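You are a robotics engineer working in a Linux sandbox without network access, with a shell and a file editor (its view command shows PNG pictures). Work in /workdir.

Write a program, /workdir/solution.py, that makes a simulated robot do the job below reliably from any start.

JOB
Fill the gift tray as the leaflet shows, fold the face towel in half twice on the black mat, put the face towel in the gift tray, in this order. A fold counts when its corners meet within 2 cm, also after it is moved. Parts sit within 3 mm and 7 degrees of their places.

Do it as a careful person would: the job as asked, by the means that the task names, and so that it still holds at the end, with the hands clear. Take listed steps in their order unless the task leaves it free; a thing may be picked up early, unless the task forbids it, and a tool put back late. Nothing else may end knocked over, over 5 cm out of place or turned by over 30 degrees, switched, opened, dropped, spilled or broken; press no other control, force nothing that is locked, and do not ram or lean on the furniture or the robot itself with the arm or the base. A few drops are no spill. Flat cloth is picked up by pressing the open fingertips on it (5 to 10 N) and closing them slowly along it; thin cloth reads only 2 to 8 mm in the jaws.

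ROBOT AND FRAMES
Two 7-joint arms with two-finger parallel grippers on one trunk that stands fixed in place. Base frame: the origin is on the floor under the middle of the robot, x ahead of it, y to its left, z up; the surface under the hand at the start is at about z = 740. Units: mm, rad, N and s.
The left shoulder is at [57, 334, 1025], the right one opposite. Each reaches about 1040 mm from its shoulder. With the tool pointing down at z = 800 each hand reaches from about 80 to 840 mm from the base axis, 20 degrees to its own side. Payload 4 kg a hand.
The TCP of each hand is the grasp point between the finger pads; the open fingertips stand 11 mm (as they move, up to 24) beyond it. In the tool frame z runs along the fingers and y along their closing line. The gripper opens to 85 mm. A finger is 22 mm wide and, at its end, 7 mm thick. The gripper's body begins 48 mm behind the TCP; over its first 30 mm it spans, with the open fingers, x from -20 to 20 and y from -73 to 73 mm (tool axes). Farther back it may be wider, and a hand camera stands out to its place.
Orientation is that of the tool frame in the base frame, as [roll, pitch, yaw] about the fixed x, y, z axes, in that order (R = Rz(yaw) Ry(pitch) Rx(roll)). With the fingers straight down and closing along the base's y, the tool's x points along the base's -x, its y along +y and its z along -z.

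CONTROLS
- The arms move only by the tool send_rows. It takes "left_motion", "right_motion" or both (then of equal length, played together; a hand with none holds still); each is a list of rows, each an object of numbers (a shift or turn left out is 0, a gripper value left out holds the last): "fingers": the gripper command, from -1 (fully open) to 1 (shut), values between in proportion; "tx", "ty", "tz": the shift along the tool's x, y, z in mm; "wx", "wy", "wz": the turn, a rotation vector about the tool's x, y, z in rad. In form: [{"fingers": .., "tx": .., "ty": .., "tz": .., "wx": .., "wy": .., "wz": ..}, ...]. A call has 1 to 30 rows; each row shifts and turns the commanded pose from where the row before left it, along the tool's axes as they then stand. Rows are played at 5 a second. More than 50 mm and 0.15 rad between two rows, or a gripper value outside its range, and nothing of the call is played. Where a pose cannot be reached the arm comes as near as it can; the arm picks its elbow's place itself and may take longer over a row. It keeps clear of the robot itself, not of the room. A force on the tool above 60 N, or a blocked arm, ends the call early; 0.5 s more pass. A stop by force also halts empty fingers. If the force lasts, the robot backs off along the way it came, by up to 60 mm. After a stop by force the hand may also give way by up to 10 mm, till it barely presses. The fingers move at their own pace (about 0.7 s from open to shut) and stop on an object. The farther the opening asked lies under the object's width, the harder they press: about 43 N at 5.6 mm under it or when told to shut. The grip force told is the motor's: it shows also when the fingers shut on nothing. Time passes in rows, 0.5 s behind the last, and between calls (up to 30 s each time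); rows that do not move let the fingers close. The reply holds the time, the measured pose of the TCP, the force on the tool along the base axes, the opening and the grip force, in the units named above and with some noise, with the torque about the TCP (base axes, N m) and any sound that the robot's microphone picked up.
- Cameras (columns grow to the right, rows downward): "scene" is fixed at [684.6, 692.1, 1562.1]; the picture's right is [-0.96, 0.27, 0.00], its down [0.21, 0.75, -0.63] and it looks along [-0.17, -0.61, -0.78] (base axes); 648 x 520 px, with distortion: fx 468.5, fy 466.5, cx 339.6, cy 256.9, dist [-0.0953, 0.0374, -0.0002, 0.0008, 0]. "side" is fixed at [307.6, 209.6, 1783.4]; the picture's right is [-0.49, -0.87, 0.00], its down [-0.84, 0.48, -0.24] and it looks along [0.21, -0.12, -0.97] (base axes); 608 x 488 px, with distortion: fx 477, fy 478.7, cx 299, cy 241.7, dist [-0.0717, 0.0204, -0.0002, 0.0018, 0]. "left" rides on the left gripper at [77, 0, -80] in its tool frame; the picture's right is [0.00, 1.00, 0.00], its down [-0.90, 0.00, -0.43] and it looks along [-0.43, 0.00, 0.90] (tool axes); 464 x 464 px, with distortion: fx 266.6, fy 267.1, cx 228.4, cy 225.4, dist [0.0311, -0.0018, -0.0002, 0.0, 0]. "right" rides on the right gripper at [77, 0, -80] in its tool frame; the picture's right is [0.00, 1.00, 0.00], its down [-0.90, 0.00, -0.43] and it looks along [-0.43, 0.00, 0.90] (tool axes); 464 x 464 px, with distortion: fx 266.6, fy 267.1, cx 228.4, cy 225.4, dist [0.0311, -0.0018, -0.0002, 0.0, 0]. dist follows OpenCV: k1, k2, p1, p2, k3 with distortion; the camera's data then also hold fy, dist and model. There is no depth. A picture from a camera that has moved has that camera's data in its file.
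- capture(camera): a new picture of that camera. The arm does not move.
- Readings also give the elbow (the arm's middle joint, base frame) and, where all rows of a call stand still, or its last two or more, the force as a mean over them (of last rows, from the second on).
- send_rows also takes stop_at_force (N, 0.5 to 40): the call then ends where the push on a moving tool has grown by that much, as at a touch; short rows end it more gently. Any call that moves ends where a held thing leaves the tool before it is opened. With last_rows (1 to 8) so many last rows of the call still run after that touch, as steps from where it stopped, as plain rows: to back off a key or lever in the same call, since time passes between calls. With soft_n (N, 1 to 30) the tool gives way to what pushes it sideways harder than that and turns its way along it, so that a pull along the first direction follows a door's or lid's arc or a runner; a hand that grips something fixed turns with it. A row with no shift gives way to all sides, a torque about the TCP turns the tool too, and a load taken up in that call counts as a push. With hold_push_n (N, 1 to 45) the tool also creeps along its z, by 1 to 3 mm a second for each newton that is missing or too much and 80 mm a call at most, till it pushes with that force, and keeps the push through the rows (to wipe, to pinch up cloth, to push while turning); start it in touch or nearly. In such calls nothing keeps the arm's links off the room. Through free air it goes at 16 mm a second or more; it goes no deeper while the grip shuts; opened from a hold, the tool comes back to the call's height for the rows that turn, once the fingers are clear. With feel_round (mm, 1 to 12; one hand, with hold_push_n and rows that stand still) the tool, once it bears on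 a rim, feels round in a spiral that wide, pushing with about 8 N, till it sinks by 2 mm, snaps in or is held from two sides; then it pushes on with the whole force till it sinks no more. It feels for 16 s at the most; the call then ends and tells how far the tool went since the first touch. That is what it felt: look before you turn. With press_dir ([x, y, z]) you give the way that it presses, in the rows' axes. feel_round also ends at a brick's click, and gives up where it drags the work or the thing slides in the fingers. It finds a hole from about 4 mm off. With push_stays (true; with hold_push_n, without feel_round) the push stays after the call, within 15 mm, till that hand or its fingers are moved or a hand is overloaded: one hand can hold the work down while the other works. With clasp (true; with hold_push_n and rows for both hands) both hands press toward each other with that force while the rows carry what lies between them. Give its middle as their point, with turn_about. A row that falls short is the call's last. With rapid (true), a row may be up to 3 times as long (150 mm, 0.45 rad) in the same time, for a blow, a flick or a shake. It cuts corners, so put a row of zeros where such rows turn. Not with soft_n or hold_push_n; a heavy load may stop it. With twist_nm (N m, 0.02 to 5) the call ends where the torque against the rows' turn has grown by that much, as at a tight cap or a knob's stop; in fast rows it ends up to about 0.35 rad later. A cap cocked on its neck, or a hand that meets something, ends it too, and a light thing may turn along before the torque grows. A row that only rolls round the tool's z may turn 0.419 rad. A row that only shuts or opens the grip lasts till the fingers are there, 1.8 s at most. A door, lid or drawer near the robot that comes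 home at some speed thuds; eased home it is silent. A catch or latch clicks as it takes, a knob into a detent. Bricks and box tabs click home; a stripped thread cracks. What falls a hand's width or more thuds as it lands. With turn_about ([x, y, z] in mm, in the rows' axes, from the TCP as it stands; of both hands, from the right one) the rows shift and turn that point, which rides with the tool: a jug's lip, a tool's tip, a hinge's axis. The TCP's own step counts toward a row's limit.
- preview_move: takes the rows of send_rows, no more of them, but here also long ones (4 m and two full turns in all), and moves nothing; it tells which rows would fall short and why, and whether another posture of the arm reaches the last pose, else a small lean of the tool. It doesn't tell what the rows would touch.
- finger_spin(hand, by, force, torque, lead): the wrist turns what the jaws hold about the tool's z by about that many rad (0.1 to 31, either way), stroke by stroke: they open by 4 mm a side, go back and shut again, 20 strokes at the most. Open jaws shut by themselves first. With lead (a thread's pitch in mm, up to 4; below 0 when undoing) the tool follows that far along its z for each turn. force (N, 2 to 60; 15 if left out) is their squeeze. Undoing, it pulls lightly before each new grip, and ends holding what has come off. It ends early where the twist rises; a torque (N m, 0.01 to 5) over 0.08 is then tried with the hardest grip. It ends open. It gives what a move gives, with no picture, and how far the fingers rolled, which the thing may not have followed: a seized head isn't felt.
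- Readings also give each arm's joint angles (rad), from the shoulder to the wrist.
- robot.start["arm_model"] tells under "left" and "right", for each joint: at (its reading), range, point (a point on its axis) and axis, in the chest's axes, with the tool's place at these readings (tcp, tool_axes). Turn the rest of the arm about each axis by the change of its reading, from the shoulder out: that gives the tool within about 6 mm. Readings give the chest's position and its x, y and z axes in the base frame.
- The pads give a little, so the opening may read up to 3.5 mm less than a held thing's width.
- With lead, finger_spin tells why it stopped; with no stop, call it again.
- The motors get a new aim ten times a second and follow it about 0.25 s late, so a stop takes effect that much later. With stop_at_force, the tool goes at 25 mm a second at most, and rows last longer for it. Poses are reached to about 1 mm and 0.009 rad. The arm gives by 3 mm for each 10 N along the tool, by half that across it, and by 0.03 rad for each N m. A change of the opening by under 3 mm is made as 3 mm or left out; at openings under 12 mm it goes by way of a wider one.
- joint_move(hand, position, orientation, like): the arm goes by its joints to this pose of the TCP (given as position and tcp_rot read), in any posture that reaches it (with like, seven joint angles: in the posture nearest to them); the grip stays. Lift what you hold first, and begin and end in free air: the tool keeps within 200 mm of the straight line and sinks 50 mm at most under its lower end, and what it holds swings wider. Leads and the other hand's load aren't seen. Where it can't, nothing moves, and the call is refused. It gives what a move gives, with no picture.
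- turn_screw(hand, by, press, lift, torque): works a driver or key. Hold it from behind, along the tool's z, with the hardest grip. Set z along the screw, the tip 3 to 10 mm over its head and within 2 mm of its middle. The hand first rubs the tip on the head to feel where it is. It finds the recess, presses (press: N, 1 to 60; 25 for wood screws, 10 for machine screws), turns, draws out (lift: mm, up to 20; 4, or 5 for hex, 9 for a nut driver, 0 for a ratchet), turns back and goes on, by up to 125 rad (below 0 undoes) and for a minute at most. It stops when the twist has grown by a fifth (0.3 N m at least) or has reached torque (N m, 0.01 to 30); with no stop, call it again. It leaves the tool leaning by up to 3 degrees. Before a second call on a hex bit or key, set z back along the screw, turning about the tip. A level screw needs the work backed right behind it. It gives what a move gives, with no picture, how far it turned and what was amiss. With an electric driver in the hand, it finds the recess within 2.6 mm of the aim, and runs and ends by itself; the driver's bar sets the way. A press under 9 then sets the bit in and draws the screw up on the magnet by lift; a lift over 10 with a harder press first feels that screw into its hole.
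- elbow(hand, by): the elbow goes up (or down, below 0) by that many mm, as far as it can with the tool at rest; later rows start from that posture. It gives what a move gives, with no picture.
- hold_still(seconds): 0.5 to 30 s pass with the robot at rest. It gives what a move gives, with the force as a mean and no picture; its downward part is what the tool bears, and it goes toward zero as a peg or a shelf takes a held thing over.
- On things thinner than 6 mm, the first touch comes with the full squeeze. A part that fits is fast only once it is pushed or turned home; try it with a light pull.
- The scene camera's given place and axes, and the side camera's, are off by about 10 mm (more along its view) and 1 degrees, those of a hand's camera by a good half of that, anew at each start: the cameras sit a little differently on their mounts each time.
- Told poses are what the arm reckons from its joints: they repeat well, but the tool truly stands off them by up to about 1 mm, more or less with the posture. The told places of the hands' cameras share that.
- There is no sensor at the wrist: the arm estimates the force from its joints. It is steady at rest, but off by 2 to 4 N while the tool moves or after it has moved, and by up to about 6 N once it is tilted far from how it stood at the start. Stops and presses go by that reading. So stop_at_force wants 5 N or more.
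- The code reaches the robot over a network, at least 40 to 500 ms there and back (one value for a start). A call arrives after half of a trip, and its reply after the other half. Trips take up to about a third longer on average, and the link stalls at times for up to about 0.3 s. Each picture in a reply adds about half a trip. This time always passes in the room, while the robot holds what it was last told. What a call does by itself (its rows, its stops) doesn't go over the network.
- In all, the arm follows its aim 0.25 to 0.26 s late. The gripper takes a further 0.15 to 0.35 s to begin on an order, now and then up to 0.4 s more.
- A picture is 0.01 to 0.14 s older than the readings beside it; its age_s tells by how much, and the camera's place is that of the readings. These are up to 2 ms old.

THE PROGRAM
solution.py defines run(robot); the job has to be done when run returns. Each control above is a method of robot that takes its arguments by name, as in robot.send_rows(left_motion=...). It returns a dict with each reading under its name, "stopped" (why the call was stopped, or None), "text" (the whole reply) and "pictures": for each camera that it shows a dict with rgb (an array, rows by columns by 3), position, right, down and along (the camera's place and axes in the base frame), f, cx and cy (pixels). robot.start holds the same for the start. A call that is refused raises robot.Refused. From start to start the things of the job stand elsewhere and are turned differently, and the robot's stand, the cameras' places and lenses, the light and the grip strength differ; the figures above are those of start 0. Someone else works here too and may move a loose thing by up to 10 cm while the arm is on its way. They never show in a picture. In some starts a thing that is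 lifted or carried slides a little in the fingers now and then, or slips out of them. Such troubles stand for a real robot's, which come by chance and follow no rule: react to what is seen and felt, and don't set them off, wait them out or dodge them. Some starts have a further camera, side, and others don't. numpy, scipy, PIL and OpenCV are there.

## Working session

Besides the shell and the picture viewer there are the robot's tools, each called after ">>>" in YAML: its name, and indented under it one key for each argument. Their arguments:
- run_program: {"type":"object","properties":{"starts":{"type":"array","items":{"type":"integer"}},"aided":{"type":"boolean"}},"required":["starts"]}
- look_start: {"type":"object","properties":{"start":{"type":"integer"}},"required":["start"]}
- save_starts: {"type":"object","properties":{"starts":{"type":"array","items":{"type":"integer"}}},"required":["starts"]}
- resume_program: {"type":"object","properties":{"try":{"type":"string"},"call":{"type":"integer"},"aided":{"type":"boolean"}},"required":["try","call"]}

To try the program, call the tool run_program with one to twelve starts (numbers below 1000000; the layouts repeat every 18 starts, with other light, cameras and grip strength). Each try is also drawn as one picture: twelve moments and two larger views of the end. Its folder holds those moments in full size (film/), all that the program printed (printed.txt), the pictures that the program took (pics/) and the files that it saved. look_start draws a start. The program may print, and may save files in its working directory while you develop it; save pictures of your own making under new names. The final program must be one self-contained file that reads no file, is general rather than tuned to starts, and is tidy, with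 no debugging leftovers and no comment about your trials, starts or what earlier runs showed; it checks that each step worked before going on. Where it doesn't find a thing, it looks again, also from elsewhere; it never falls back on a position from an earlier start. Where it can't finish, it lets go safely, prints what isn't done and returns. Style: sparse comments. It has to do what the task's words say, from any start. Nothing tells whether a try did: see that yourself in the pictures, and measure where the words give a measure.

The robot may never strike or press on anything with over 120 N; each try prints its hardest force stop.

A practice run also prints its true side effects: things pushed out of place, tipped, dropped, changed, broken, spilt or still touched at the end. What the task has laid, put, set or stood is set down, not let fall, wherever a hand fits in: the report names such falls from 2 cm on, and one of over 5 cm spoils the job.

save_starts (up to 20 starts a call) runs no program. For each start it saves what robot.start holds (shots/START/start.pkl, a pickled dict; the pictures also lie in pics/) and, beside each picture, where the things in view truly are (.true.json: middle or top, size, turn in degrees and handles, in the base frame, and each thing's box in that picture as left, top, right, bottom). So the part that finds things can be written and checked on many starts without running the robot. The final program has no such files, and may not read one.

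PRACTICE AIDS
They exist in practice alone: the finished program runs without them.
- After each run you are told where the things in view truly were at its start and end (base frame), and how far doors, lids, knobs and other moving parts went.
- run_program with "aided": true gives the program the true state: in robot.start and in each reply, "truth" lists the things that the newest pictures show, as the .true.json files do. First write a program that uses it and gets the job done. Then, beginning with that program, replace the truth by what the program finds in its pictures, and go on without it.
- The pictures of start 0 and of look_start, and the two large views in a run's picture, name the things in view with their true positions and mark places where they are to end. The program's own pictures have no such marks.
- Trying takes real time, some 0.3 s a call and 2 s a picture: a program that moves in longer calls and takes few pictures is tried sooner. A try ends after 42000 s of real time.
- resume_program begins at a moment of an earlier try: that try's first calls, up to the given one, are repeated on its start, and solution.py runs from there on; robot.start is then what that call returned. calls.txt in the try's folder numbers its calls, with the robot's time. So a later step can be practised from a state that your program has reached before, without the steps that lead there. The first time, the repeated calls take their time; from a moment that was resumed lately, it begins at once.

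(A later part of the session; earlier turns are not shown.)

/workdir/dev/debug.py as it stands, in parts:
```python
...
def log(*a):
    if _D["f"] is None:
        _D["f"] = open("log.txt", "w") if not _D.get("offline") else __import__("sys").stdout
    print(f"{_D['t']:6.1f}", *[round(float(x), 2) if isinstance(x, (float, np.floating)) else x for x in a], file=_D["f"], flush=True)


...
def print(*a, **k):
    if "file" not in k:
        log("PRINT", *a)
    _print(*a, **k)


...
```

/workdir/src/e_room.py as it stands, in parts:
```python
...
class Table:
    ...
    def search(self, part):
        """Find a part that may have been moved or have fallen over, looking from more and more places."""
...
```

>>> run_program:
  starts: [2,3,5,6,7,8,10,11,13,15,16,12]
  aided: true

```text
start 2: the program ran to its end; ended at 709 s after 335 calls; force stops 0; side effects: none; picture: runs/024_start2/film.png
truly, at the start (base frame, mm): gift tray middle [440.0, -274.0, 757.0], turned -68.0 degrees; face cream jar middle [258.0, 226.0, 762.0], turned 107.0 degrees; serum bottle middle [610.0, 88.0, 784.0], turned 80.0 degrees; wrapped soap middle [486.0, 246.0, 765.0], turned -91.0 degrees; lip balm middle [695.0, 143.0, 773.0], turned -59.0 degrees; roll-on perfume middle [684.0, 216.0, 780.0], turned -34.0 degrees; face towel middle [419.0, 46.0, 761.0], its own corners [[342.0, 9.0, 745.0], [441.0, -55.0, 748.0], [524.0, 168.0, 746.0], [299.0, 73.0, 745.0]], 36% lying open; black mat top [425.0, -20.0, 742.0], turned 90.0 degrees; gift tray top [410.0, -286.0, 746.0], turned 112.0 degrees; gift tray leaflet middle [768.0, -112.0, 873.0], turned -94.0 degrees; saddle hook middle [356.0, 385.0, 771.0], turned -90.0 degrees; rack post middle [505.0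, 405.0, 818.0], turned 90.0 degrees; saddle hook middle [356.0, 430.0, 771.0], turned -90.0 degrees; beige foundation bottle middle [488.0, -555.0, 776.0], turned -90.0 degrees; cream foundation bottle middle [554.0, -555.0, 776.0], turned -90.0 degrees; hook holder middle [377.0, 430.0, 760.0], turned -90.0 degrees
truly, at the end (base frame, mm): gift tray middle [441.0, -273.0, 757.0], turned -68.0 degrees; face cream jar middle [525.0, -167.0, 777.0], turned -160.0 degrees; serum bottle middle [579.0, -300.0, 797.0], turned -139.0 degrees; wrapped soap middle [553.0, -237.0, 779.0], turned 112.0 degrees; lip balm middle [542.0, -209.0, 788.0], turned 84.0 degrees; roll-on perfume middle [565.0, -267.0, 794.0], turned 86.0 degrees; face towel middle [390.0, 4.0, 771.0], its own corners [[380.0, -22.0, 745.0], [317.0, -59.0, 748.0], [326.0, -87.0, 745.0], [325.0, -82.0, 759.0]], 17% lying open; black mat top [425.0, -20.0, 742.0], turned 90.0 degrees; gift tray top [411.0, -286.0, 746.0], turned 112.0 degrees; yellow nail polish middle [356.0, -555.0, 774.0], turned -90.0 degrees; blue nail polish middle [422.0, -555.0, 774.0], turned -90.0 degrees; lipstick cap middle [290.0, -555.0, 760.0], turned 90.0 degrees; beige foundation bottle middle [488.0, -555.0, 776.0], turned -90.0 degrees; lipstick cap middle [356.0, -620.0, 760.0], turned 90.0 degrees; teal nail polish middle [422.0, -620.0, 774.0], turned -90.0 degrees; lipstick cap middle [290.0, -620.0, 760.0], turned 90.0 degrees
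face cream jar: it slipped out of the fingers

start 3: the program ran to its end; ended at 939 s after 393 calls; force stops 0; side effects: none; picture: runs/024_start3/film.png
truly, at the start (base frame, mm): gift tray middle [522.0, -100.0, 757.0], turned 176.0 degrees; face cream jar middle [550.0, 367.0, 762.0], turned 24.0 degrees; serum bottle middle [709.0, 163.0, 784.0], turned -111.0 degrees; wrapped soap middle [411.0, 393.0, 765.0], turned -135.0 degrees; lip balm middle [492.0, 439.0, 773.0], turned 109.0 degrees; roll-on perfume middle [660.0, 388.0, 780.0], turned -154.0 degrees; face towel middle [542.0, 227.0, 764.0], its own corners [[480.0, 208.0, 745.0], [559.0, 125.0, 747.0], [629.0, 344.0, 746.0], [463.0, 192.0, 790.0]], 30% lying open; black mat top [525.0, 130.0, 742.0], turned 90.0 degrees; gift tray top [524.0, -67.0, 747.0], turned -4.0 degrees; saddle hook middle [456.0, 535.0, 771.0], turned -90.0 degrees; rack post middle [605.0, 555.0, 818.0], turned 90.0 degrees; saddle hook middle [456.0, 580.0, 771.0], turned -90.0 degrees; hook holder middle [478.0, 580.0, 760.0], turned -90.0 degrees; yellow nail polish middle [456.0, -405.0, 774.0], turned -90.0 degrees; rack post middle [605.0, 625.0, 818.0], turned 90.0 degrees; blue nail polish middle [522.0, -405.0, 774.0], turned -90.0 degrees
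truly, at the end (base frame, mm): gift tray middle [522.0, -100.0, 757.0], turned 176.0 degrees; face cream jar middle [581.0, -223.0, 774.0], turned 35.0 degrees; serum bottle middle [439.0, -214.0, 796.0], turned -101.0 degrees; wrapped soap middle [506.0, -217.0, 777.0], turned 176.0 degrees; lip balm middle [536.0, -220.0, 786.0], turned 121.0 degrees; roll-on perfume middle [474.0, -216.0, 792.0], turned -144.0 degrees; face towel middle [471.0, 150.0, 765.0], its own corners [[422.0, 50.0, 790.0], [421.0, 54.0, 750.0], [418.0, 60.0, 745.0], [486.0, 135.0, 745.0]], 22% lying open; black mat top [525.0, 130.0, 742.0], turned 90.0 degrees; gift tray top [524.0, -68.0, 747.0], turned -4.0 degrees; yellow nail polish middle [456.0, -405.0, 774.0], turned -90.0 degrees; blue nail polish middle [522.0, -405.0, 774.0], turned -90.0 degrees; lipstick cap middle [390.0, -405.0, 760.0], turned 90.0 degrees; beige foundation bottle middle [588.0, -405.0, 776.0], turned -90.0 degrees; lipstick cap middle [456.0, -470.0, 760.0], turned 90.0 degrees; teal nail polish middle [522.0, -470.0, 774.0], turned -90.0 degrees; lipstick cap middle [390.0, -470.0, 760.0], turned 90.0 degrees
face towel: its corners do not come apart

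start 5: the program ran to its end; ended at 699 s after 337 calls; force stops 0; side effects: none; picture: runs/024_start5/film.png
truly, at the start (base frame, mm): gift tray middle [580.0, -205.0, 756.0], turned 109.0 degrees; face cream jar middle [484.0, 408.0, 762.0], turned 98.0 degrees; serum bottle middle [702.0, 334.0, 784.0], turned -96.0 degrees; wrapped soap middle [603.0, 354.0, 765.0], turned -63.0 degrees; lip balm middle [546.0, 332.0, 773.0], turned 15.0 degrees; roll-on perfume middle [678.0, 385.0, 780.0], turned 13.0 degrees; face towel middle [546.0, 150.0, 760.0], its own corners [[470.0, 143.0, 745.0], [538.0, 49.0, 746.0], [664.0, 240.0, 745.0], [439.0, 163.0, 769.0]], 31% lying open; black mat top [575.0, 80.0, 742.0], turned 90.0 degrees; gift tray top [610.0, -194.0, 746.0], turned -71.0 degrees; notched bar middle [430.0, 775.0, 749.0], turned -90.0 degrees; hook rack sign middle [495.0, 775.0, 766.0], turned -90.0 degrees; saddle hook middle [506.0, 575.0, 771.0], turned -90.0 degrees; saddle hook middle [506.0, 530.0, 771.0], turned -90.0 degrees; hook holder middle [528.0, 530.0, 760.0], turned -90.0 degrees; saddle hook middle [506.0, 485.0, 771.0], turned -90.0 degrees; yellow nail polish middle [506.0, -455.0, 774.0], turned -90.0 degrees
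truly, at the end (base frame, mm): gift tray middle [579.0, -200.0, 756.0], turned 109.0 degrees; face cream jar middle [491.0, -303.0, 774.0], turned 58.0 degrees; serum bottle middle [443.0, -169.0, 798.0], turned -137.0 degrees; wrapped soap middle [465.0, -232.0, 778.0], turned -71.0 degrees; lip balm middle [475.0, -261.0, 786.0], turned -24.0 degrees; roll-on perfume middle [455.0, -202.0, 793.0], turned -28.0 degrees; face towel middle [535.0, -13.0, 757.0], its own corners [[468.0, -102.0, 748.0], [478.0, -110.0, 745.0], [467.0, -80.0, 747.0], [452.0, -57.0, 745.0]], 29% lying open; black mat top [575.0, 80.0, 742.0], turned 90.0 degrees; gift tray top [610.0, -190.0, 746.0], turned -71.0 degrees; lipstick cap middle [440.0, -455.0, 760.0], turned 90.0 degrees; yellow nail polish middle [506.0, -455.0, 774.0], turned -90.0 degrees; lipstick cap middle [440.0, -520.0, 760.0], turned 90.0 degrees; lipstick cap middle [506.0, -520.0, 760.0], turned 90.0 degrees; blue nail polish middle [572.0, -455.0, 774.0], turned -90.0 degrees; pink lipstick middle [440.0, -585.0, 772.0], turned -90.0 degrees; teal nail polish middle [572.0, -520.0, 774.0], turned -90.0 degrees

start 6: the program ran to its end; ended at 775 s after 339 calls; force stops 0; side effects: none; picture: runs/024_start6/film.png
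truly, at the start (base frame, mm): gift tray middle [542.0, -226.0, 756.0], turned 79.0 degrees; face cream jar middle [562.0, 367.0, 762.0], turned -72.0 degrees; serum bottle middle [465.0, 363.0, 784.0], turned 45.0 degrees; wrapped soap middle [412.0, 354.0, 765.0], turned -11.0 degrees; lip balm middle [620.0, 310.0, 773.0], turned -19.0 degrees; roll-on perfume middle [675.0, 378.0, 780.0], turned -180.0 degrees; face towel middle [520.0, 81.0, 761.0], its own corners [[448.0, 63.0, 745.0], [521.0, -24.0, 748.0], [649.0, 167.0, 746.0], [408.0, 129.0, 762.0]], 35% lying open; black mat top [525.0, 80.0, 742.0], turned 90.0 degrees; gift tray top [574.0, -232.0, 746.0], turned -101.0 degrees; blue nail polish middle [522.0, -455.0, 774.0], turned -90.0 degrees; yellow nail polish middle [456.0, -455.0, 774.0], turned -90.0 degrees; beige foundation bottle middle [588.0, -455.0, 776.0], turned -90.0 degrees; lipstick cap middle [390.0, -455.0, 760.0], turned 90.0 degrees; saddle hook middle [456.0, 485.0, 771.0], turned -90.0 degrees; cream foundation bottle middle [654.0, -455.0, 776.0], turned -90.0 degrees; rack post middle [605.0, 505.0, 818.0], turned 90.0 degrees
truly, at the end (base frame, mm): gift tray middle [542.0, -226.0, 756.0], turned 79.0 degrees; face cream jar middle [414.0, -269.0, 774.0], turned -138.0 degrees; serum bottle middle [441.0, -131.0, 798.0], turned -29.0 degrees; wrapped soap middle [428.0, -196.0, 778.0], turned -101.0 degrees; lip balm middle [422.0, -226.0, 786.0], turned -90.0 degrees; roll-on perfume middle [434.0, -165.0, 794.0], turned 110.0 degrees; face towel middle [483.0, 38.0, 766.0], its own corners [[457.0, -28.0, 745.0], [466.0, -16.0, 768.0], [460.0, -56.0, 751.0], [452.0, -47.0, 756.0]], 21% lying open; black mat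 top [525.0, 80.0, 742.0], turned 90.0 degrees; gift tray top [574.0, -232.0, 746.0], turned -101.0 degrees; yellow nail polish middle [456.0, -455.0, 774.0], turned -90.0 degrees; blue nail polish middle [522.0, -455.0, 774.0], turned -90.0 degrees; lipstick cap middle [390.0, -455.0, 760.0], turned 90.0 degrees; lipstick cap middle [456.0, -520.0, 760.0], turned 90.0 degrees; beige foundation bottle middle [588.0, -455.0, 776.0], turned -90.0 degrees; teal nail polish middle [522.0, -520.0, 774.0], turned -90.0 degrees; lipstick cap middle [390.0, -520.0, 760.0], turned 90.0 degrees
face cream jar: something is in the fingers' way

start 7: the program ran to its end; ended at 687 s after 335 calls; force stops 0; side effects: none; picture: runs/024_start7/film.png
truly, at the start (base frame, mm): gift tray middle [547.0, -275.0, 757.0], turned 43.0 degrees; face cream jar middle [343.0, 90.0, 763.0], turned 162.0 degrees; serum bottle middle [602.0, 237.0, 784.0], turned -104.0 degrees; wrapped soap middle [454.0, 261.0, 765.0], turned 54.0 degrees; lip balm middle [346.0, 259.0, 773.0], turned 58.0 degrees; roll-on perfume middle [540.0, 212.0, 780.0], turned 48.0 degrees; face towel middle [586.0, 7.0, 762.0], its own corners [[522.0, -30.0, 745.0], [625.0, -83.0, 748.0], [653.0, 141.0, 747.0], [523.0, -19.0, 795.0]], 30% lying open; black mat top [525.0, -20.0, 742.0], turned 90.0 degrees; gift tray top [569.0, -299.0, 746.0], turned -137.0 degrees; saddle hook middle [456.0, 385.0, 771.0], turned -90.0 degrees; rack post middle [605.0, 405.0, 818.0], turned 90.0 degrees; saddle hook middle [456.0, 430.0, 771.0], turned -90.0 degrees; hook holder middle [478.0, 430.0, 760.0], turned -90.0 degrees; gift tray leaflet middle [853.0, 25.0, 873.0], turned -88.0 degrees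; rack post middle [605.0, 475.0, 818.0], turned 90.0 degrees; saddle hook middle [456.0, 475.0, 771.0], turned -90.0 degrees
truly, at the end (base frame, mm): gift tray middle [547.0, -275.0, 757.0], turned 43.0 degrees; face cream jar middle [418.0, -234.0, 776.0], turned 38.0 degrees; serum bottle middle [522.0, -138.0, 798.0], turned 148.0 degrees; wrapped soap middle [472.0, -184.0, 779.0], turned 43.0 degrees; lip balm middle [451.0, -204.0, 787.0], turned -80.0 degrees; roll-on perfume middle [496.0, -162.0, 794.0], turned -60.0 degrees; face towel middle [473.0, -3.0, 767.0], its own corners [[407.0, -40.0, 745.0], [410.0, -48.0, 747.0], [430.0, -68.0, 745.0], [424.0, -59.0, 758.0]], 17% lying open; black mat top [525.0, -20.0, 742.0], turned 90.0 degrees; gift tray top [569.0, -299.0, 747.0], turned -137.0 degrees; yellow nail polish middle [456.0, -555.0, 774.0], turned -90.0 degrees; blue nail polish middle [522.0, -555.0, 774.0], turned -90.0 degrees; lipstick cap middle [390.0, -555.0, 760.0], turned 90.0 degrees; beige foundation bottle middle [588.0, -555.0, 776.0], turned -90.0 degrees; lipstick cap middle [456.0, -620.0, 760.0], turned 90.0 degrees; teal nail polish middle [522.0, -620.0, 774.0], turned -90.0 degrees; lipstick cap middle [390.0, -620.0, 760.0], turned 90.0 degrees

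start 8: the program crashed; ended at 620 s after 313 calls; force stops 0; side effects: gt towel is still touched; picture: runs/024_start8/film.png
truly, at the start (base frame, mm): gift tray middle [439.0, -332.0, 756.0], turned -107.0 degrees; face cream jar middle [380.0, 269.0, 762.0], turned 27.0 degrees; serum bottle middle [616.0, 120.0, 784.0], turned 11.0 degrees; wrapped soap middle [568.0, 266.0, 765.0], turned 100.0 degrees; lip balm middle [448.0, 246.0, 773.0], turned 132.0 degrees; roll-on perfume middle [303.0, 209.0, 780.0], turned 67.0 degrees; face towel middle [440.0, 45.0, 761.0], its own corners [[374.0, 8.0, 745.0], [475.0, -53.0, 748.0], [513.0, 172.0, 746.0], [347.0, 8.0, 768.0]], 31% lying open; black mat top [425.0, -20.0, 742.0], turned 90.0 degrees; gift tray top [408.0, -323.0, 746.0], turned 73.0 degrees; rack post middle [505.0, 405.0, 818.0], turned 90.0 degrees; gift tray leaflet middle [754.0, -2.0, 873.0], turned -92.0 degrees; saddle hook middle [356.0, 385.0, 771.0], turned -90.0 degrees; rack post middle [505.0, 475.0, 818.0], turned 90.0 degrees; saddle hook middle [356.0, 430.0, 771.0], turned -90.0 degrees; beige foundation bottle middle [488.0, -555.0, 776.0], turned -90.0 degrees; blue nail polish middle [422.0, -555.0, 774.0], turned -90.0 degrees
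truly, at the end (base frame, mm): gift tray middle [439.0, -333.0, 757.0], turned -107.0 degrees; face cream jar middle [571.0, -304.0, 774.0], turned 130.0 degrees; serum bottle middle [530.0, -439.0, 796.0], turned 115.0 degrees; wrapped soap middle [549.0, -376.0, 777.0], turned -107.0 degrees; lip balm middle [558.0, -346.0, 786.0], turned -125.0 degrees; roll-on perfume middle [540.0, -405.0, 792.0], turned 139.0 degrees; face towel middle [373.0, -71.0, 759.0], its own corners [[303.0, -139.0, 745.0], [319.0, -154.0, 746.0], [316.0, -159.0, 750.0], [325.0, -158.0, 762.0]], 21% lying open; black mat top [425.0, -20.0, 742.0], turned 90.0 degrees; gift tray top [408.0, -323.0, 747.0], turned 73.0 degrees; yellow nail polish middle [356.0, -555.0, 774.0], turned -90.0 degrees; blue nail polish middle [422.0, -555.0, 774.0], turned -90.0 degrees; lipstick cap middle [290.0, -555.0, 760.0], turned 90.0 degrees; lipstick cap middle [356.0, -620.0, 760.0], turned 90.0 degrees; beige foundation bottle middle [488.0, -555.0, 776.0], turned -90.0 degrees; teal nail polish middle [422.0, -620.0, 774.0], turned -90.0 degrees; lipstick cap middle [290.0, -620.0, 760.0], turned 90.0 degrees
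trial: it slipped out of the fingers
Traceback (most recent call last):
  File "solution.py", line 2081, in _finish
    trial(self, kind)
    ~~~~~^^^^^^^^^^^^
  File "solution.py", line 2042, in trial
    cloth.pinch(side, pinch)
    ~~~~~~~~~~~^^^^^^^^^^^^^
  File "solution.py", line 1497, in pinch
    hands.grip({side: 0}, int(pinch.opening / 3.6), hold_push_n=7)
    ~~~~~~~~~~^^^^^^^^^^^^^^^^^^^^^^^^^^^^^^^^^^^^^^^^^^^^^^^^^^^^
  File "solution.py", line 729, in grip
    self.play({side: [self.pose(side)] * count for side in widths}, ramps, **options)
    ~~~~~~~~~^^^^^^^^^^^^^^^^^^^^^^^^^^^^^^^^^^^^^^^^^^^^^^^^^^^^^^^^^^^^^^^^^^^^^^^^
  File "solution.py", line 685, in play
    raise Slip("it slipped out of the fingers")
<run_path>.Slip: it slipped out of the fingers

During handling of the above exception, another exception occurred:

Traceback (most recent call last):
  File "solution.py", line 1905, in run
    Folder(table).finish()
    ~~~~~~~~~~~~~~~~~~~~^^
  File "solution.py", line 2084, in _finish
    self.cloth.release(*self.cloth.trail)
    ~~~~~~~~~~~~~~~~~~^^^^^^^^^^^^^^^^^^^
  File "solution.py", line 1556, in release
    hands.play({side: [shifted(hands.pose(side), 24 * share * np.asarray(towards)) for share in shares] for side in sides},
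    ~~~~~~~~~~^^^^^^^^^^^^^^^^^^^^^^^^^^^^^^^^^^^^^^^^^^^^^^^^^^^^^^^^^^^^^^^^^^^^^^^^^^^^^^^^^^^^^^^^^^^^^^^^^^^^^^^^^^^^^
  File "solution.py", line 677, in play
    count = max(map(len, paths.values()))
ValueError: max() iterable argument is empty

start 10: the program ran to its end; ended at 873 s after 412 calls; force stops 0; side effects: none; picture: runs/024_start10/film.png
truly, at the start (base frame, mm): gift tray middle [527.0, -235.0, 756.0], turned -165.0 degrees; face cream jar middle [409.0, 390.0, 762.0], turned -123.0 degrees; serum bottle middle [615.0, 351.0, 784.0], turned 48.0 degrees; wrapped soap middle [355.0, 311.0, 765.0], turned 82.0 degrees; lip balm middle [496.0, 352.0, 773.0], turned 157.0 degrees; roll-on perfume middle [707.0, 287.0, 780.0], turned -125.0 degrees; face towel middle [519.0, 146.0, 762.0], its own corners [[440.0, 136.0, 745.0], [519.0, 42.0, 749.0], [629.0, 239.0, 746.0], [433.0, 265.0, 745.0]], 35% lying open; black mat top [525.0, 80.0, 742.0], turned 90.0 degrees; gift tray top [519.0, -204.0, 747.0], turned 15.0 degrees; blue nail polish middle [522.0, -455.0, 774.0], turned -90.0 degrees; yellow nail polish middle [456.0, -455.0, 774.0], turned -90.0 degrees; beige foundation bottle middle [588.0, -455.0, 776.0], turned -90.0 degrees; lipstick cap middle [390.0, -455.0, 760.0], turned 90.0 degrees; cream foundation bottle middle [654.0, -455.0, 776.0], turned -90.0 degrees; saddle hook middle [456.0, 485.0, 771.0], turned -90.0 degrees; teal nail polish middle [522.0, -520.0, 774.0], turned -90.0 degrees
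truly, at the end (base frame, mm): gift tray middle [528.0, -235.0, 756.0], turned -165.0 degrees; face cream jar middle [623.0, -332.0, 774.0], turned 102.0 degrees; serum bottle middle [485.0, -368.0, 796.0], turned -86.0 degrees; wrapped soap middle [549.0, -352.0, 777.0], turned 15.0 degrees; lip balm middle [580.0, -344.0, 786.0], turned 22.0 degrees; roll-on perfume middle [520.0, -360.0, 792.0], turned 96.0 degrees; face towel middle [488.0, 73.0, 763.0], its own corners [[472.0, -42.0, 745.0], [450.0, -34.0, 745.0], [423.0, 74.0, 751.0], [455.0, -3.0, 745.0]], 23% lying open; black mat top [525.0, 80.0, 742.0], turned 90.0 degrees; gift tray top [519.0, -204.0, 747.0], turned 15.0 degrees; yellow nail polish middle [456.0, -455.0, 774.0], turned -90.0 degrees; blue nail polish middle [522.0, -455.0, 774.0], turned -90.0 degrees; lipstick cap middle [390.0, -455.0, 760.0], turned 90.0 degrees; beige foundation bottle middle [588.0, -455.0, 776.0], turned -90.0 degrees; lipstick cap middle [456.0, -520.0, 760.0], turned 90.0 degrees; teal nail polish middle [522.0, -520.0, 774.0], turned -90.0 degrees; lipstick cap middle [390.0, -520.0, 760.0], turned 90.0 degrees
face cream jar: it slipped out of the fingers
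face cream jar: it slipped out of the fingers
face towel: it slipped out of the fingers

start 11: the program crashed; ended at 860 s after 398 calls; force stops 0; side effects: gt towel is still touched; picture: runs/024_start11/film.png
truly, at the start (base frame, mm): gift tray middle [585.0, -238.0, 757.0], turned -12.0 degrees; face cream jar middle [740.0, 304.0, 762.0], turned 93.0 degrees; serum bottle middle [622.0, 272.0, 784.0], turned -59.0 degrees; wrapped soap middle [477.0, 293.0, 765.0], turned -137.0 degrees; lip balm middle [390.0, 252.0, 773.0], turned -176.0 degrees; roll-on perfume middle [674.0, 287.0, 780.0], turned 87.0 degrees; face towel middle [578.0, 121.0, 761.0], its own corners [[500.0, 136.0, 745.0], [549.0, 25.0, 748.0], [707.0, 187.0, 746.0], [473.0, 151.0, 771.0]], 30% lying open; black mat top [575.0, 30.0, 742.0], turned 90.0 degrees; gift tray top [578.0, -269.0, 746.0], turned 168.0 degrees; saddle hook middle [506.0, 435.0, 771.0], turned -90.0 degrees; saddle hook middle [506.0, 480.0, 771.0], turned -90.0 degrees; rack post middle [655.0, 455.0, 818.0], turned 90.0 degrees; yellow nail polish middle [506.0, -505.0, 774.0], turned -90.0 degrees; hook holder middle [527.0, 480.0, 760.0], turned -90.0 degrees; lipstick cap middle [440.0, -505.0, 760.0], turned 90.0 degrees; blue nail polish middle [572.0, -505.0, 774.0], turned -90.0 degrees
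truly, at the end (base frame, mm): gift tray middle [588.0, -240.0, 757.0], turned -13.0 degrees; face cream jar middle [551.0, -111.0, 776.0], turned -92.0 degrees; serum bottle middle [687.0, -142.0, 798.0], turned 133.0 degrees; wrapped soap middle [623.0, -127.0, 779.0], turned 167.0 degrees; lip balm middle [594.0, -119.0, 787.0], turned 21.0 degrees; roll-on perfume middle [654.0, -134.0, 794.0], turned -71.0 degrees; face towel middle [520.0, 20.0, 758.0], its own corners [[467.0, -80.0, 745.0], [473.0, 47.0, 748.0], [475.0, -60.0, 770.0], [483.0, -68.0, 772.0]], 25% lying open; black mat top [575.0, 30.0, 742.0], turned 90.0 degrees; gift tray top [581.0, -272.0, 747.0], turned 167.0 degrees; saddle hook middle [506.0, 435.0, 771.0], turned -90.0 degrees; saddle hook middle [506.0, 480.0, 771.0], turned -90.0 degrees; hook holder middle [527.0, 480.0, 760.0], turned -90.0 degrees; saddle hook middle [506.0, 525.0, 771.0], turned -90.0 degrees; rack post middle [655.0, 455.0, 818.0], turned 90.0 degrees; gift tray leaflet middle [904.0, -91.0, 873.0], turned -86.0 degrees; rack post middle [655.0, 525.0, 818.0], turned 90.0 degrees
face cream jar: the fingers did not close on it
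serum bottle: it slipped out of the fingers
serum bottle: it slipped out of the fingers
trial: it slipped out of the fingers
Traceback (most recent call last):
  File "solution.py", line 2081, in _finish
    trial(self, kind)
    ~~~~~^^^^^^^^^^^^
  File "solution.py", line 2042, in trial
    cloth.pinch(side, pinch)
    ~~~~~~~~~~~^^^^^^^^^^^^^
  File "solution.py", line 1497, in pinch
    hands.grip({side: 0}, int(pinch.opening / 3.6), hold_push_n=7)
    ~~~~~~~~~~^^^^^^^^^^^^^^^^^^^^^^^^^^^^^^^^^^^^^^^^^^^^^^^^^^^^
  File "solution.py", line 729, in grip
    self.play({side: [self.pose(side)] * count for side in widths}, ramps, **options)
    ~~~~~~~~~^^^^^^^^^^^^^^^^^^^^^^^^^^^^^^^^^^^^^^^^^^^^^^^^^^^^^^^^^^^^^^^^^^^^^^^^
  File "solution.py", line 685, in play
    raise Slip("it slipped out of the fingers")
<run_path>.Slip: it slipped out of the fingers

During handling of the above exception, another exception occurred:

Traceback (most recent call last):
  File "solution.py", line 1905, in run
    Folder(table).finish()
    ~~~~~~~~~~~~~~~~~~~~^^
  File "solution.py", line 2084, in _finish
    self.cloth.release(*self.cloth.trail)
    ~~~~~~~~~~~~~~~~~~^^^^^^^^^^^^^^^^^^^
  File "solution.py", line 1556, in release
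    hands.play({side: [shifted(hands.pose(side), 24 * share * np.asarray(towards)) for share in shares] for side in sides},
    ~~~~~~~~~~^^^^^^^^^^^^^^^^^^^^^^^^^^^^^^^^^^^^^^^^^^^^^^^^^^^^^^^^^^^^^^^^^^^^^^^^^^^^^^^^^^^^^^^^^^^^^^^^^^^^^^^^^^^^^
  File "solution.py", line 677, in play
    count = max(map(len, paths.values()))
ValueError: max() iterable argument is empty

start 13: the program crashed; ended at 633 s after 322 calls; force stops 0; side effects: gt towel is still touched; picture: runs/024_start13/film.png
truly, at the start (base frame, mm): gift tray middle [568.0, -149.0, 756.0], turned -139.0 degrees; face cream jar middle [534.0, 404.0, 762.0], turned -168.0 degrees; serum bottle middle [838.0, 413.0, 784.0], turned -102.0 degrees; wrapped soap middle [685.0, 434.0, 765.0], turned -159.0 degrees; lip balm middle [734.0, 391.0, 773.0], turned 120.0 degrees; roll-on perfume middle [671.0, 366.0, 780.0], turned 76.0 degrees; face towel middle [570.0, 196.0, 762.0], its own corners [[504.0, 183.0, 745.0], [570.0, 93.0, 749.0], [685.0, 296.0, 746.0], [464.0, 242.0, 755.0]], 33% lying open; black mat top [575.0, 130.0, 742.0], turned 90.0 degrees; gift tray top [546.0, -124.0, 747.0], turned 41.0 degrees; yellow nail polish middle [506.0, -405.0, 774.0], turned -90.0 degrees; blue nail polish middle [572.0, -405.0, 774.0], turned -90.0 degrees; lipstick cap middle [440.0, -405.0, 760.0], turned 90.0 degrees; beige foundation bottle middle [638.0, -405.0, 776.0], turned -90.0 degrees; cream foundation bottle middle [704.0, -405.0, 776.0], turned -90.0 degrees; lipstick cap middle [506.0, -470.0, 760.0], turned 90.0 degrees; teal nail polish middle [572.0, -470.0, 774.0], turned -90.0 degrees
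truly, at the end (base frame, mm): gift tray middle [568.0, -149.0, 756.0], turned -139.0 degrees; face cream jar middle [696.0, -195.0, 775.0], turned 82.0 degrees; serum bottle middle [588.0, -288.0, 796.0], turned 148.0 degrees; wrapped soap middle [638.0, -245.0, 778.0], turned 40.0 degrees; lip balm middle [662.0, -224.0, 786.0], turned 10.0 degrees; roll-on perfume middle [614.0, -264.0, 793.0], turned -35.0 degrees; face towel middle [535.0, 125.0, 763.0], its own corners [[476.0, 115.0, 745.0], [509.0, 80.0, 745.0], [493.0, 57.0, 745.0], [493.0, 64.0, 760.0]], 15% lying open; black mat top [575.0, 130.0, 742.0], turned 90.0 degrees; gift tray top [546.0, -124.0, 747.0], turned 41.0 degrees; lipstick cap middle [440.0, -405.0, 760.0], turned 90.0 degrees; yellow nail polish middle [506.0, -405.0, 774.0], turned -90.0 degrees; gift tray leaflet middle [874.0, 89.0, 873.0], turned -84.0 degrees; blue nail polish middle [572.0, -405.0, 774.0], turned -90.0 degrees; lipstick cap middle [440.0, -470.0, 760.0], turned 90.0 degrees; lipstick cap middle [506.0, -470.0, 760.0], turned 90.0 degrees; beige foundation bottle middle [638.0, -405.0, 776.0], turned -90.0 degrees
face cream jar: it does not sit in its pocket
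trial: it slipped out of the fingers
Traceback (most recent call last):
  File "solution.py", line 2081, in _finish
    trial(self, kind)
    ~~~~~^^^^^^^^^^^^
  File "solution.py", line 2042, in trial
    cloth.pinch(side, pinch)
    ~~~~~~~~~~~^^^^^^^^^^^^^
  File "solution.py", line 1497, in pinch
    hands.grip({side: 0}, int(pinch.opening / 3.6), hold_push_n=7)
    ~~~~~~~~~~^^^^^^^^^^^^^^^^^^^^^^^^^^^^^^^^^^^^^^^^^^^^^^^^^^^^
  File "solution.py", line 729, in grip
    self.play({side: [self.pose(side)] * count for side in widths}, ramps, **options)
    ~~~~~~~~~^^^^^^^^^^^^^^^^^^^^^^^^^^^^^^^^^^^^^^^^^^^^^^^^^^^^^^^^^^^^^^^^^^^^^^^^
  File "solution.py", line 685, in play
    raise Slip("it slipped out of the fingers")
<run_path>.Slip: it slipped out of the fingers

During handling of the above exception, another exception occurred:

Traceback (most recent call last):
  File "solution.py", line 1905, in run
    Folder(table).finish()
    ~~~~~~~~~~~~~~~~~~~~^^
  File "solution.py", line 2084, in _finish
    self.cloth.release(*self.cloth.trail)
    ~~~~~~~~~~~~~~~~~~^^^^^^^^^^^^^^^^^^^
  File "solution.py", line 1556, in release
    hands.play({side: [shifted(hands.pose(side), 24 * share * np.asarray(towards)) for share in shares] for side in sides},
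    ~~~~~~~~~~^^^^^^^^^^^^^^^^^^^^^^^^^^^^^^^^^^^^^^^^^^^^^^^^^^^^^^^^^^^^^^^^^^^^^^^^^^^^^^^^^^^^^^^^^^^^^^^^^^^^^^^^^^^^^
  File "solution.py", line 677, in play
    count = max(map(len, paths.values()))
ValueError: max() iterable argument is empty

start 15: the program ran to its end; ended at 697 s after 309 calls; force stops 0; side effects: none; picture: runs/024_start15/film.png
truly, at the start (base frame, mm): gift tray middle [464.0, -341.0, 756.0], turned 143.0 degrees; face cream jar middle [728.0, 226.0, 762.0], turned 47.0 degrees; serum bottle middle [515.0, 223.0, 784.0], turned -65.0 degrees; wrapped soap middle [350.0, 236.0, 765.0], turned 15.0 degrees; lip balm middle [449.0, 215.0, 773.0], turned -22.0 degrees; roll-on perfume middle [665.0, 137.0, 780.0], turned -144.0 degrees; face towel middle [409.0, 46.0, 760.0], its own corners [[344.0, -9.0, 745.0], [453.0, -49.0, 748.0], [486.0, 183.0, 746.0], [285.0, 39.0, 758.0]], 35% lying open; black mat top [475.0, -20.0, 742.0], turned 90.0 degrees; gift tray top [484.0, -315.0, 746.0], turned -37.0 degrees; hook rack sign middle [395.0, 675.0, 766.0], turned -90.0 degrees; saddle hook middle [406.0, 475.0, 771.0], turned -90.0 degrees; rack post middle [555.0, 475.0, 818.0], turned 90.0 degrees; hook rack base middle [515.0, 675.0, 751.0], turned -90.0 degrees; saddle hook middle [406.0, 430.0, 771.0], turned -90.0 degrees; notched bar middle [330.0, 675.0, 749.0], turned -90.0 degrees; rack post middle [555.0, 405.0, 818.0], turned 90.0 degrees
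truly, at the end (base frame, mm): gift tray middle [465.0, -341.0, 756.0], turned 143.0 degrees; face cream jar middle [447.0, -476.0, 774.0], turned 18.0 degrees; serum bottle middle [333.0, -391.0, 796.0], turned -71.0 degrees; wrapped soap middle [387.0, -431.0, 777.0], turned -38.0 degrees; lip balm middle [412.0, -449.0, 786.0], turned -29.0 degrees; roll-on perfume middle [361.0, -412.0, 792.0], turned -153.0 degrees; face towel middle [437.0, -83.0, 764.0], its own corners [[474.0, -162.0, 783.0], [342.0, -115.0, 756.0], [338.0, -128.0, 770.0], [331.0, -123.0, 775.0]], 23% lying open; black mat top [475.0, -20.0, 742.0], turned 90.0 degrees; gift tray top [484.0, -315.0, 747.0], turned -37.0 degrees; yellow nail polish middle [406.0, -555.0, 774.0], turned -90.0 degrees; blue nail polish middle [472.0, -555.0, 774.0], turned -90.0 degrees; lipstick cap middle [340.0, -555.0, 760.0], turned 90.0 degrees; beige foundation bottle middle [538.0, -555.0, 776.0], turned -90.0 degrees; lipstick cap middle [406.0, -620.0, 760.0], turned 90.0 degrees; teal nail polish middle [472.0, -620.0, 774.0], turned -90.0 degrees; lipstick cap middle [340.0, -620.0, 760.0], turned 90.0 degrees

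start 16: the program ran to its end; ended at 807 s after 380 calls; force stops 0; side effects: none; picture: runs/024_start16/film.png
truly, at the start (base frame, mm): gift tray middle [570.0, -228.0, 757.0], turned -61.0 degrees; face cream jar middle [594.0, 322.0, 762.0], turned -95.0 degrees; serum bottle middle [511.0, 304.0, 784.0], turned -103.0 degrees; wrapped soap middle [458.0, 260.0, 765.0], turned -87.0 degrees; lip balm middle [831.0, 121.0, 773.0], turned 26.0 degrees; roll-on perfume middle [758.0, 291.0, 780.0], turned -74.0 degrees; face towel middle [516.0, 129.0, 762.0], its own corners [[455.0, 99.0, 745.0], [545.0, 30.0, 748.0], [590.0, 262.0, 744.0], [420.0, 95.0, 784.0]], 31% lying open; black mat top [575.0, 30.0, 742.0], turned 90.0 degrees; gift tray top [542.0, -244.0, 746.0], turned 119.0 degrees; yellow nail polish middle [506.0, -505.0, 774.0], turned -90.0 degrees; lipstick cap middle [440.0, -505.0, 760.0], turned 90.0 degrees; blue nail polish middle [572.0, -505.0, 774.0], turned -90.0 degrees; beige foundation bottle middle [638.0, -505.0, 776.0], turned -90.0 degrees; cream foundation bottle middle [704.0, -505.0, 776.0], turned -90.0 degrees; lipstick cap middle [506.0, -570.0, 760.0], turned 90.0 degrees; saddle hook middle [506.0, 435.0, 771.0], turned -90.0 degrees
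truly, at the end (base frame, mm): gift tray middle [570.0, -229.0, 757.0], turned -61.0 degrees; face cream jar middle [642.0, -114.0, 777.0], turned 59.0 degrees; serum bottle middle [710.0, -238.0, 797.0], turned 23.0 degrees; wrapped soap middle [678.0, -180.0, 779.0], turned 119.0 degrees; lip balm middle [663.0, -153.0, 788.0], turned 174.0 degrees; roll-on perfume middle [693.0, -208.0, 794.0], turned 66.0 degrees; face towel middle [530.0, 40.0, 763.0], its own corners [[478.0, -14.0, 745.0], [494.0, -11.0, 745.0], [478.0, -39.0, 764.0], [474.0, -43.0, 747.0]], 21% lying open; black mat top [575.0, 30.0, 742.0], turned 90.0 degrees; gift tray top [542.0, -245.0, 746.0], turned 119.0 degrees; lipstick cap middle [440.0, -505.0, 760.0], turned 90.0 degrees; yellow nail polish middle [506.0, -505.0, 774.0], turned -90.0 degrees; blue nail polish middle [572.0, -505.0, 774.0], turned -90.0 degrees; lipstick cap middle [440.0, -570.0, 760.0], turned 90.0 degrees; lipstick cap middle [506.0, -570.0, 760.0], turned 90.0 degrees; beige foundation bottle middle [638.0, -505.0, 776.0], turned -90.0 degrees; teal nail polish middle [572.0, -570.0, 774.0], turned -90.0 degrees
serum bottle: it slipped out of the fingers

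start 12: the program crashed; ended at 747 s after 324 calls; force stops 0; side effects: gt towel is still touched; picture: runs/024_start12/film.png
truly, at the start (base frame, mm): gift tray middle [400.0, -268.0, 757.0], turned -171.0 degrees; face cream jar middle [485.0, 308.0, 762.0], turned -137.0 degrees; serum bottle middle [298.0, 220.0, 784.0], turned 176.0 degrees; wrapped soap middle [428.0, 223.0, 765.0], turned 134.0 degrees; lip balm middle [673.0, 164.0, 773.0], turned 19.0 degrees; roll-on perfume middle [355.0, 245.0, 780.0], turned -149.0 degrees; face towel middle [414.0, 48.0, 762.0], its own corners [[325.0, 41.0, 745.0], [392.0, -51.0, 747.0], [558.0, 99.0, 751.0], [331.0, 55.0, 781.0]], 32% lying open; black mat top [425.0, -20.0, 742.0], turned 90.0 degrees; gift tray top [395.0, -236.0, 747.0], turned 9.0 degrees; gift tray leaflet middle [776.0, -87.0, 873.0], turned -100.0 degrees; rack post middle [505.0, 405.0, 818.0], turned 90.0 degrees; saddle hook middle [356.0, 385.0, 771.0], turned -90.0 degrees; rack post middle [505.0, 475.0, 818.0], turned 90.0 degrees; saddle hook middle [356.0, 430.0, 771.0], turned -90.0 degrees; hook holder middle [377.0, 430.0, 760.0], turned -90.0 degrees
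truly, at the end (base frame, mm): gift tray middle [400.0, -268.0, 757.0], turned -171.0 degrees; face cream jar middle [486.0, -374.0, 774.0], turned 126.0 degrees; serum bottle middle [345.0, -397.0, 796.0], turned 5.0 degrees; wrapped soap middle [410.0, -387.0, 777.0], turned 9.0 degrees; lip balm middle [441.0, -381.0, 786.0], turned -107.0 degrees; roll-on perfume middle [379.0, -392.0, 792.0], turned 24.0 degrees; face towel middle [367.0, 13.0, 760.0], its own corners [[341.0, -60.0, 745.0], [323.0, -74.0, 754.0], [331.0, -78.0, 760.0], [330.0, -73.0, 768.0]], 22% lying open; black mat top [425.0, -20.0, 742.0], turned 90.0 degrees; gift tray top [395.0, -236.0, 747.0], turned 9.0 degrees; yellow nail polish middle [356.0, -555.0, 774.0], turned -90.0 degrees; blue nail polish middle [422.0, -555.0, 774.0], turned -90.0 degrees; lipstick cap middle [290.0, -555.0, 760.0], turned 90.0 degrees; beige foundation bottle middle [488.0, -555.0, 776.0], turned -90.0 degrees; lipstick cap middle [356.0, -620.0, 760.0], turned 90.0 degrees; teal nail polish middle [422.0, -620.0, 774.0], turned -90.0 degrees; lipstick cap middle [290.0, -620.0, 760.0], turned 90.0 degrees
face cream jar: it slipped out of the fingers
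trial: it slipped out of the fingers
Traceback (most recent call last):
  File "solution.py", line 2081, in _finish
    trial(self, kind)
    ~~~~~^^^^^^^^^^^^
  File "solution.py", line 2042, in trial
    cloth.pinch(side, pinch)
    ~~~~~~~~~~~^^^^^^^^^^^^^
  File "solution.py", line 1497, in pinch
    hands.grip({side: 0}, int(pinch.opening / 3.6), hold_push_n=7)
    ~~~~~~~~~~^^^^^^^^^^^^^^^^^^^^^^^^^^^^^^^^^^^^^^^^^^^^^^^^^^^^
  File "solution.py", line 729, in grip
    self.play({side: [self.pose(side)] * count for side in widths}, ramps, **options)
    ~~~~~~~~~^^^^^^^^^^^^^^^^^^^^^^^^^^^^^^^^^^^^^^^^^^^^^^^^^^^^^^^^^^^^^^^^^^^^^^^^
  File "solution.py", line 685, in play
    raise Slip("it slipped out of the fingers")
<run_path>.Slip: it slipped out of the fingers

During handling of the above exception, another exception occurred:

Traceback (most recent call last):
  File "solution.py", line 1905, in run
    Folder(table).finish()
    ~~~~~~~~~~~~~~~~~~~~^^
  File "solution.py", line 2084, in _finish
    self.cloth.release(*self.cloth.trail)
    ~~~~~~~~~~~~~~~~~~^^^^^^^^^^^^^^^^^^^
  File "solution.py", line 1556, in release
    hands.play({side: [shifted(hands.pose(side), 24 * share * np.asarray(towards)) for share in shares] for side in sides},
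    ~~~~~~~~~~^^^^^^^^^^^^^^^^^^^^^^^^^^^^^^^^^^^^^^^^^^^^^^^^^^^^^^^^^^^^^^^^^^^^^^^^^^^^^^^^^^^^^^^^^^^^^^^^^^^^^^^^^^^^^
  File "solution.py", line 677, in play
    count = max(map(len, paths.values()))
ValueError: max() iterable argument is empty
```

```bash
cd /workdir; ls -l --time-style=full-iso runs/024_start*/log.txt | awk '{print $7}' | cut -c1-5 | sort | tr '\n' ' '; echo; cat > dev/folds.py <<'E'
import sys,glob,re
for d in sorted(glob.glob(f'/workdir/runs/{sys.argv[1]}_start*'),key=lambda d:int(d.split('start')[-1])):
    print('==',d.split('start')[-1])
    for l in open(d+'/log.txt'):
        if re.search(sys.argv[2] if len(sys.argv)>2 else 'STRIP|PACKET|BEFORE|PRINT',l):
            l=re.sub(r'TRUE.*?sides \[.*?\]','',l); l=re.sub(r'\[ +','[',re.sub(r' +',' ',l)); l=re.sub(r'(\d)\.\d+',r'\1',l) 
            print(l.strip()[:200])
E
python dev/folds.py 024 'STRIP|PACKET|BEFORE'
```

```text
04:07 04:09 04:14 04:16 04:16 04:16 04:17 04:18 04:18 04:21 04:24 04:30 
== 2
582 STRIP [132 371] 359 [125 127] 0 AB 14 CD 16 AD 356 BC 350 AC 343 BD 363 B-A [13 -6 17] C-D [-7 -14 10] D-A [-15 356 -2]
613 BEFORE diag [148 189] AB 13 CD 7 AD 28 BC 16 AC 28 BD 16 B-A [11 -6 15] C-D [-2 -7 -11] D-A [27 -6 21]
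647 BEFORE diag [131 180. ] AB 48 CD 5 AD 66 BC 29 AC 68 BD 30 B-A [-19 -44 7] C-D [-5 -2 -11] D-A [2 -66 12]
678 BEFORE diag [121 188] AB 77 CD 4 AD 76 BC 36 AC 77 BD 32 B-A [-75 -19 3] C-D [2 -4 -14] D-A [-60 -47 14]
708 BEFORE - [106 207] AB 73 CD 5 AD 81 BC 29 AC 85 BD 24 B-A [-63 -37 3] C-D [1 -5 -14] D-A [-55 -60 14]
== 3
794 STRIP [134 370] 359 [127 121] 0 AB 16 CD 17 AD 358 BC 347 AC 363 BD 342 B-A [-4 -16 5] C-D [16 -5 22] D-A [-6 -358 2]
830 BEFORE tip [143 187] AB 5 CD 10 AD 21 BC 12 AC 10 BD 22 B-A [-1 -5 -7] C-D [9 -5 10] D-A [-19 8 -22]
865 BEFORE tip [152 184] AB 1 CD 112 AD 105 BC 10 AC 11 BD 106 B-A [-1 1 -9] C-D [-112 -6 5] D-A [104 14 -17]
901 BEFORE tip [191 148] AB 6 CD 158 AD 159 BC 13 AC 15 BD 154 B-A [4 4 -9] C-D [-153 -38 0] D-A [150 53 -13]
937 BEFORE - [136 198] AB 4 CD 101 AD 106 BC 7 AC 11 BD 104 B-A [-1 4 -40] C-D [-68 -75 0] D-A [64 85 -45]
== 5
554 STRIP [132 371] 359 [129 123] 0 AB 8 CD 10 AD 351 BC 348 AC 356 BD 343 B-A [2 -8 14] C-D [9 -5 15] D-A [4 -351 1]
588 BEFORE end [133 187] AB 13 CD 8 AD 6 BC 14 AC 7 BD 18 B-A [4 -12 -7] C-D [7 -4 5] D-A [0 6 -17]
624 BEFORE end [137 177] AB 16 CD 18 AD 19 BC 11 AC 9 BD 9 B-A [9 -13 -13] C-D [7 17 7] D-A [2 -19 -21]
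660 BEFORE end [136 183] AB 21 CD 22 AD 36 BC 5 AC 16 BD 20 B-A [13 -16 -4] C-D [2 22 -1] D-A [7 -35 -8]
698 BEFORE - [156 196] AB 13 CD 27 AD 48 BC 32 AC 22 BD 59 B-A [10 -8 -3] C-D [15 -23 2] D-A [-16 45 -3]
== 6
602 STRIP [132 370] 361 [127 126] 0 AB 12 CD 8 AD 353 BC 349 AC 345 BD 357 B-A [12 -3 14] C-D [-1 -8 6] D-A [-14 353 4]
631 BEFORE long [147 187] AB 9 CD 9 AD 22 BC 21 AC 29 BD 13 B-A [9 -3 7] C-D [4 -8 -9] D-A [20 -9 16]
681 BEFORE long [154 193] AB 54 CD 11 AD 45 BC 36 AC 55 BD 36 B-A [54 3 5] C-D [10 -4 -2] D-A [35 -28 2]
728 BEFORE long [133 183 ] AB 45 CD 10 AD 21 BC 44 AC 30 BD 39 B-A [39 23 10] C-D [6 -8 -3] D-A [18 -10 3]
774 BEFORE - [116 196] AB 15 CD 12 AD 20 BC 40 AC 28 BD 34 B-A [9 12 23] C-D [8 -9 -5] D-A [-5 -19 11]
== 7
564 STRIP [133 369 ] 361 [125 126 ] 0 AB 11 CD 13 AD 356 BC 350 AC 344 BD 362 B-A [9 -6 15] C-D [-4 -12 11] D-A [3 356 -5]
591 BEFORE short [149 189] AB 10 CD 9 AD 27 BC 23 AC 33 BD 17 B-A [8 -6 9] C-D [0 -9 -12] D-A [23 -14 19]
624 BEFORE short [155 137] AB 18 CD 11 AD 54 BC 48 AC 65 BD 37 B-A [11 -14 0] C-D [4 -10 -7] D-A [25 -48 7]
657 BEFORE short [156 117] AB 14 CD 10 AD 31 BC 27 AC 40 BD 17 B-A [8 -11 1] C-D [4 -9 -13] D-A [18 -25 13]
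687 BEFORE - [151 118 ] AB 9 CD 11 AD 25 BC 28 AC 36 BD 18 B-A [3 -8 2] C-D [6 -9 -13] D-A [17 -19 13]
== 8
551 STRIP [135 375] 365 [127 128] 0 AB 17 CD 12 AD 352 BC 349 AC 341 BD 359 B-A [16 -6 19] C-D [-4 -11 11] D-A [-14 352 0]
580 BEFORE diag [151 190] AB 13 CD 6 AD 27 BC 16 AC 30 BD 14 B-A [12 -6 12] C-D [0 -6 -9] D-A [25 -10 20]
611 BEFORE diag [132 178] AB 21 CD 9 AD 30 BC 7 AC 24 BD 8 B-A [16 -14 1] C-D [-9 0 -8] D-A [22 -20 13]
== 10
707 STRIP [132 371] 362 [126 129 ] 0 AB 20 CD 22 AD 351 BC 355 AC 335 BD 371 B-A [0 20 -8] C-D [-17 14 -2] D-A [56 -347 3]
718 STRIP [132 373] 364 [127 130] 0 AB 20 CD 22 AD 354 BC 358 AC 338 BD 374 B-A [2 20 -7] C-D [-17 14 -3] D-A [54 -350 5]
744 BEFORE long50 [151 188] AB 4 CD 21 AD 16 BC 40 AC 37 BD 19 B-A [4 1 16] C-D [-16 14 1] D-A [-14 8 -1]
788 BEFORE long50 [147 201] AB 18 CD 60 AD 35 BC 70 AC 82 BD 38 B-A [-18 1 2] C-D [-54 25 4] D-A [-2 35 0]
830 BEFORE long50 [132 203] AB 21 CD 83 AD 40 BC 108 AC 123 BD 30 B-A [-20 7 0] C-D [-41 72 6] D-A [-15 37 0]
872 BEFORE - [131. 199] AB 23 CD 83 AD 43 BC 111 AC 126 BD 31 B-A [-22 8 0] C-D [-32 77 6] D-A [-17 39 0]
== 11
731 STRIP [131 372] 362 [124 126] 0 AB 14 CD 15 AD 355 BC 357 AC 368 BD 343 B-A [-8 11 -3] C-D [5 14 -12] D-A [-24 354 -4]
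766 BEFORE end [143 187] AB 14 CD 9 AD 11 BC 22 AC 12 BD 25 B-A [-8 11 -2] C-D [3 9 11] D-A [9 -7 4]
804 BEFORE end [144 177] AB 11 CD 4 AD 11 BC 18 AC 10 BD 15 B-A [-7 -9 -2] C-D [2 4 20] D-A [8 -7 1]
846 BEFORE end [131 185] AB 130 CD 15 AD 10 BC 117 AC 14 BD 131 B-A [2 130 3] C-D [-6 14 11] D-A [10 -1 8]
== 12
667 STRIP [132 374] 364 [127 128] 0 AB 19 CD 21 AD 356 BC 352 AC 336 BD 372 B-A [11 -15 7] C-D [-7 -20 12] D-A [-23 355 -8]
697 BEFORE long [146 186] AB 18 CD 5 AD 31 BC 12 AC 29 BD 16 B-A [9 -16 2] C-D [-5 -2 -9] D-A [25 -19 15]
734 BEFORE long [129 184] AB 24 CD 5 AD 17 BC 9 AC 21 BD 8 B-A [-18 -16 9] C-D [1 -5 -8] D-A [-10 -14 22]
== 13
530 STRIP [132 370] 360 [127 127] 0 AB 14 CD 12 AD 356 BC 353 AC 349 BD 360 B-A [14 -3 16] C-D [-9 -8 9] D-A [-11 356 -2]
566 BEFORE short [133 188] AB 12 CD 11 AD 9 BC 11 AC 14 BD 2 B-A [11 -4 6] C-D [-4 -10 -11] D-A [9 -3 22]
596 BEFORE short [142 141] AB 73 CD 8 AD 74 BC 14 AC 82 BD 8 B-A [21 -70 0] C-D [-1 -8 -9] D-A [14 -73 13]
624 BEFORE short [145 124] AB 49 CD 7 AD 53 BC 25 AC 60 BD 22 B-A [27 -41 0] C-D [2 -7 -11] D-A [8 -52 11]
== 15
555 STRIP [134 374] 362 [130 132] 0 AB 18 CD 13 AD 353 BC 349 AC 343 BD 358 B-A [18 -4 18] C-D [-9 -10 11] D-A [-9 353 -1]
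586 BEFORE tip [132 186] AB 14 CD 7 AD 1 BC 16 AC 8 BD 13 B-A [13 -4 6] C-D [-3 -6 -12] D-A [0 -1 20]
625 BEFORE tip [154 171] AB 51 CD 3 AD 61 BC 21 AC 64 BD 17 B-A [-32 -40 0] C-D [1 -3 -7] D-A [-25 -56 10]
659 BEFORE tip [125 222] AB 134 CD 2 AD 139 BC 22 AC 138 BD 21 B-A [-130 -31 0] C-D [2 -1 -6] D-A [-129 -52 14]
696 BEFORE - [206 161] AB 140 CD 9 AD 148 BC 14 AC 140 BD 14 B-A [-132 47 -27] C-D [7 -5 -5] D-A [-143 39 -8]
== 16
641 STRIP [133 373 ] 364 [123 129] 0 AB 13 CD 21 AD 353 BC 359 AC 370 BD 342 B-A [-6 11 -5] C-D [11 18 -13] D-A [-25 352 -3]
679 BEFORE long50 [139 191] AB 13 CD 12 AD 10 BC 25 AC 16 BD 22 B-A [-6 11 -4] C-D [10 7 12] D-A [6 -8 2]
722 BEFORE long50 [122 188] AB 27 CD 6 AD 14 BC 41 AC 16 BD 37 B-A [20 18 -1] C-D [-6 -1 28] D-A [1 -14 0]
765 BEFORE long50 [121 186] AB 22 CD 5 AD 26 BC 35 AC 21 BD 40 B-A [22 3 0] C-D [3 4 17] D-A [-6 -25 3]
807 BEFORE - [118 183] AB 16 CD 6 AD 29 BC 32 AC 25 BD 38 B-A [16 3 0] C-D [4 4 17] D-A [-4 -29 2]
```

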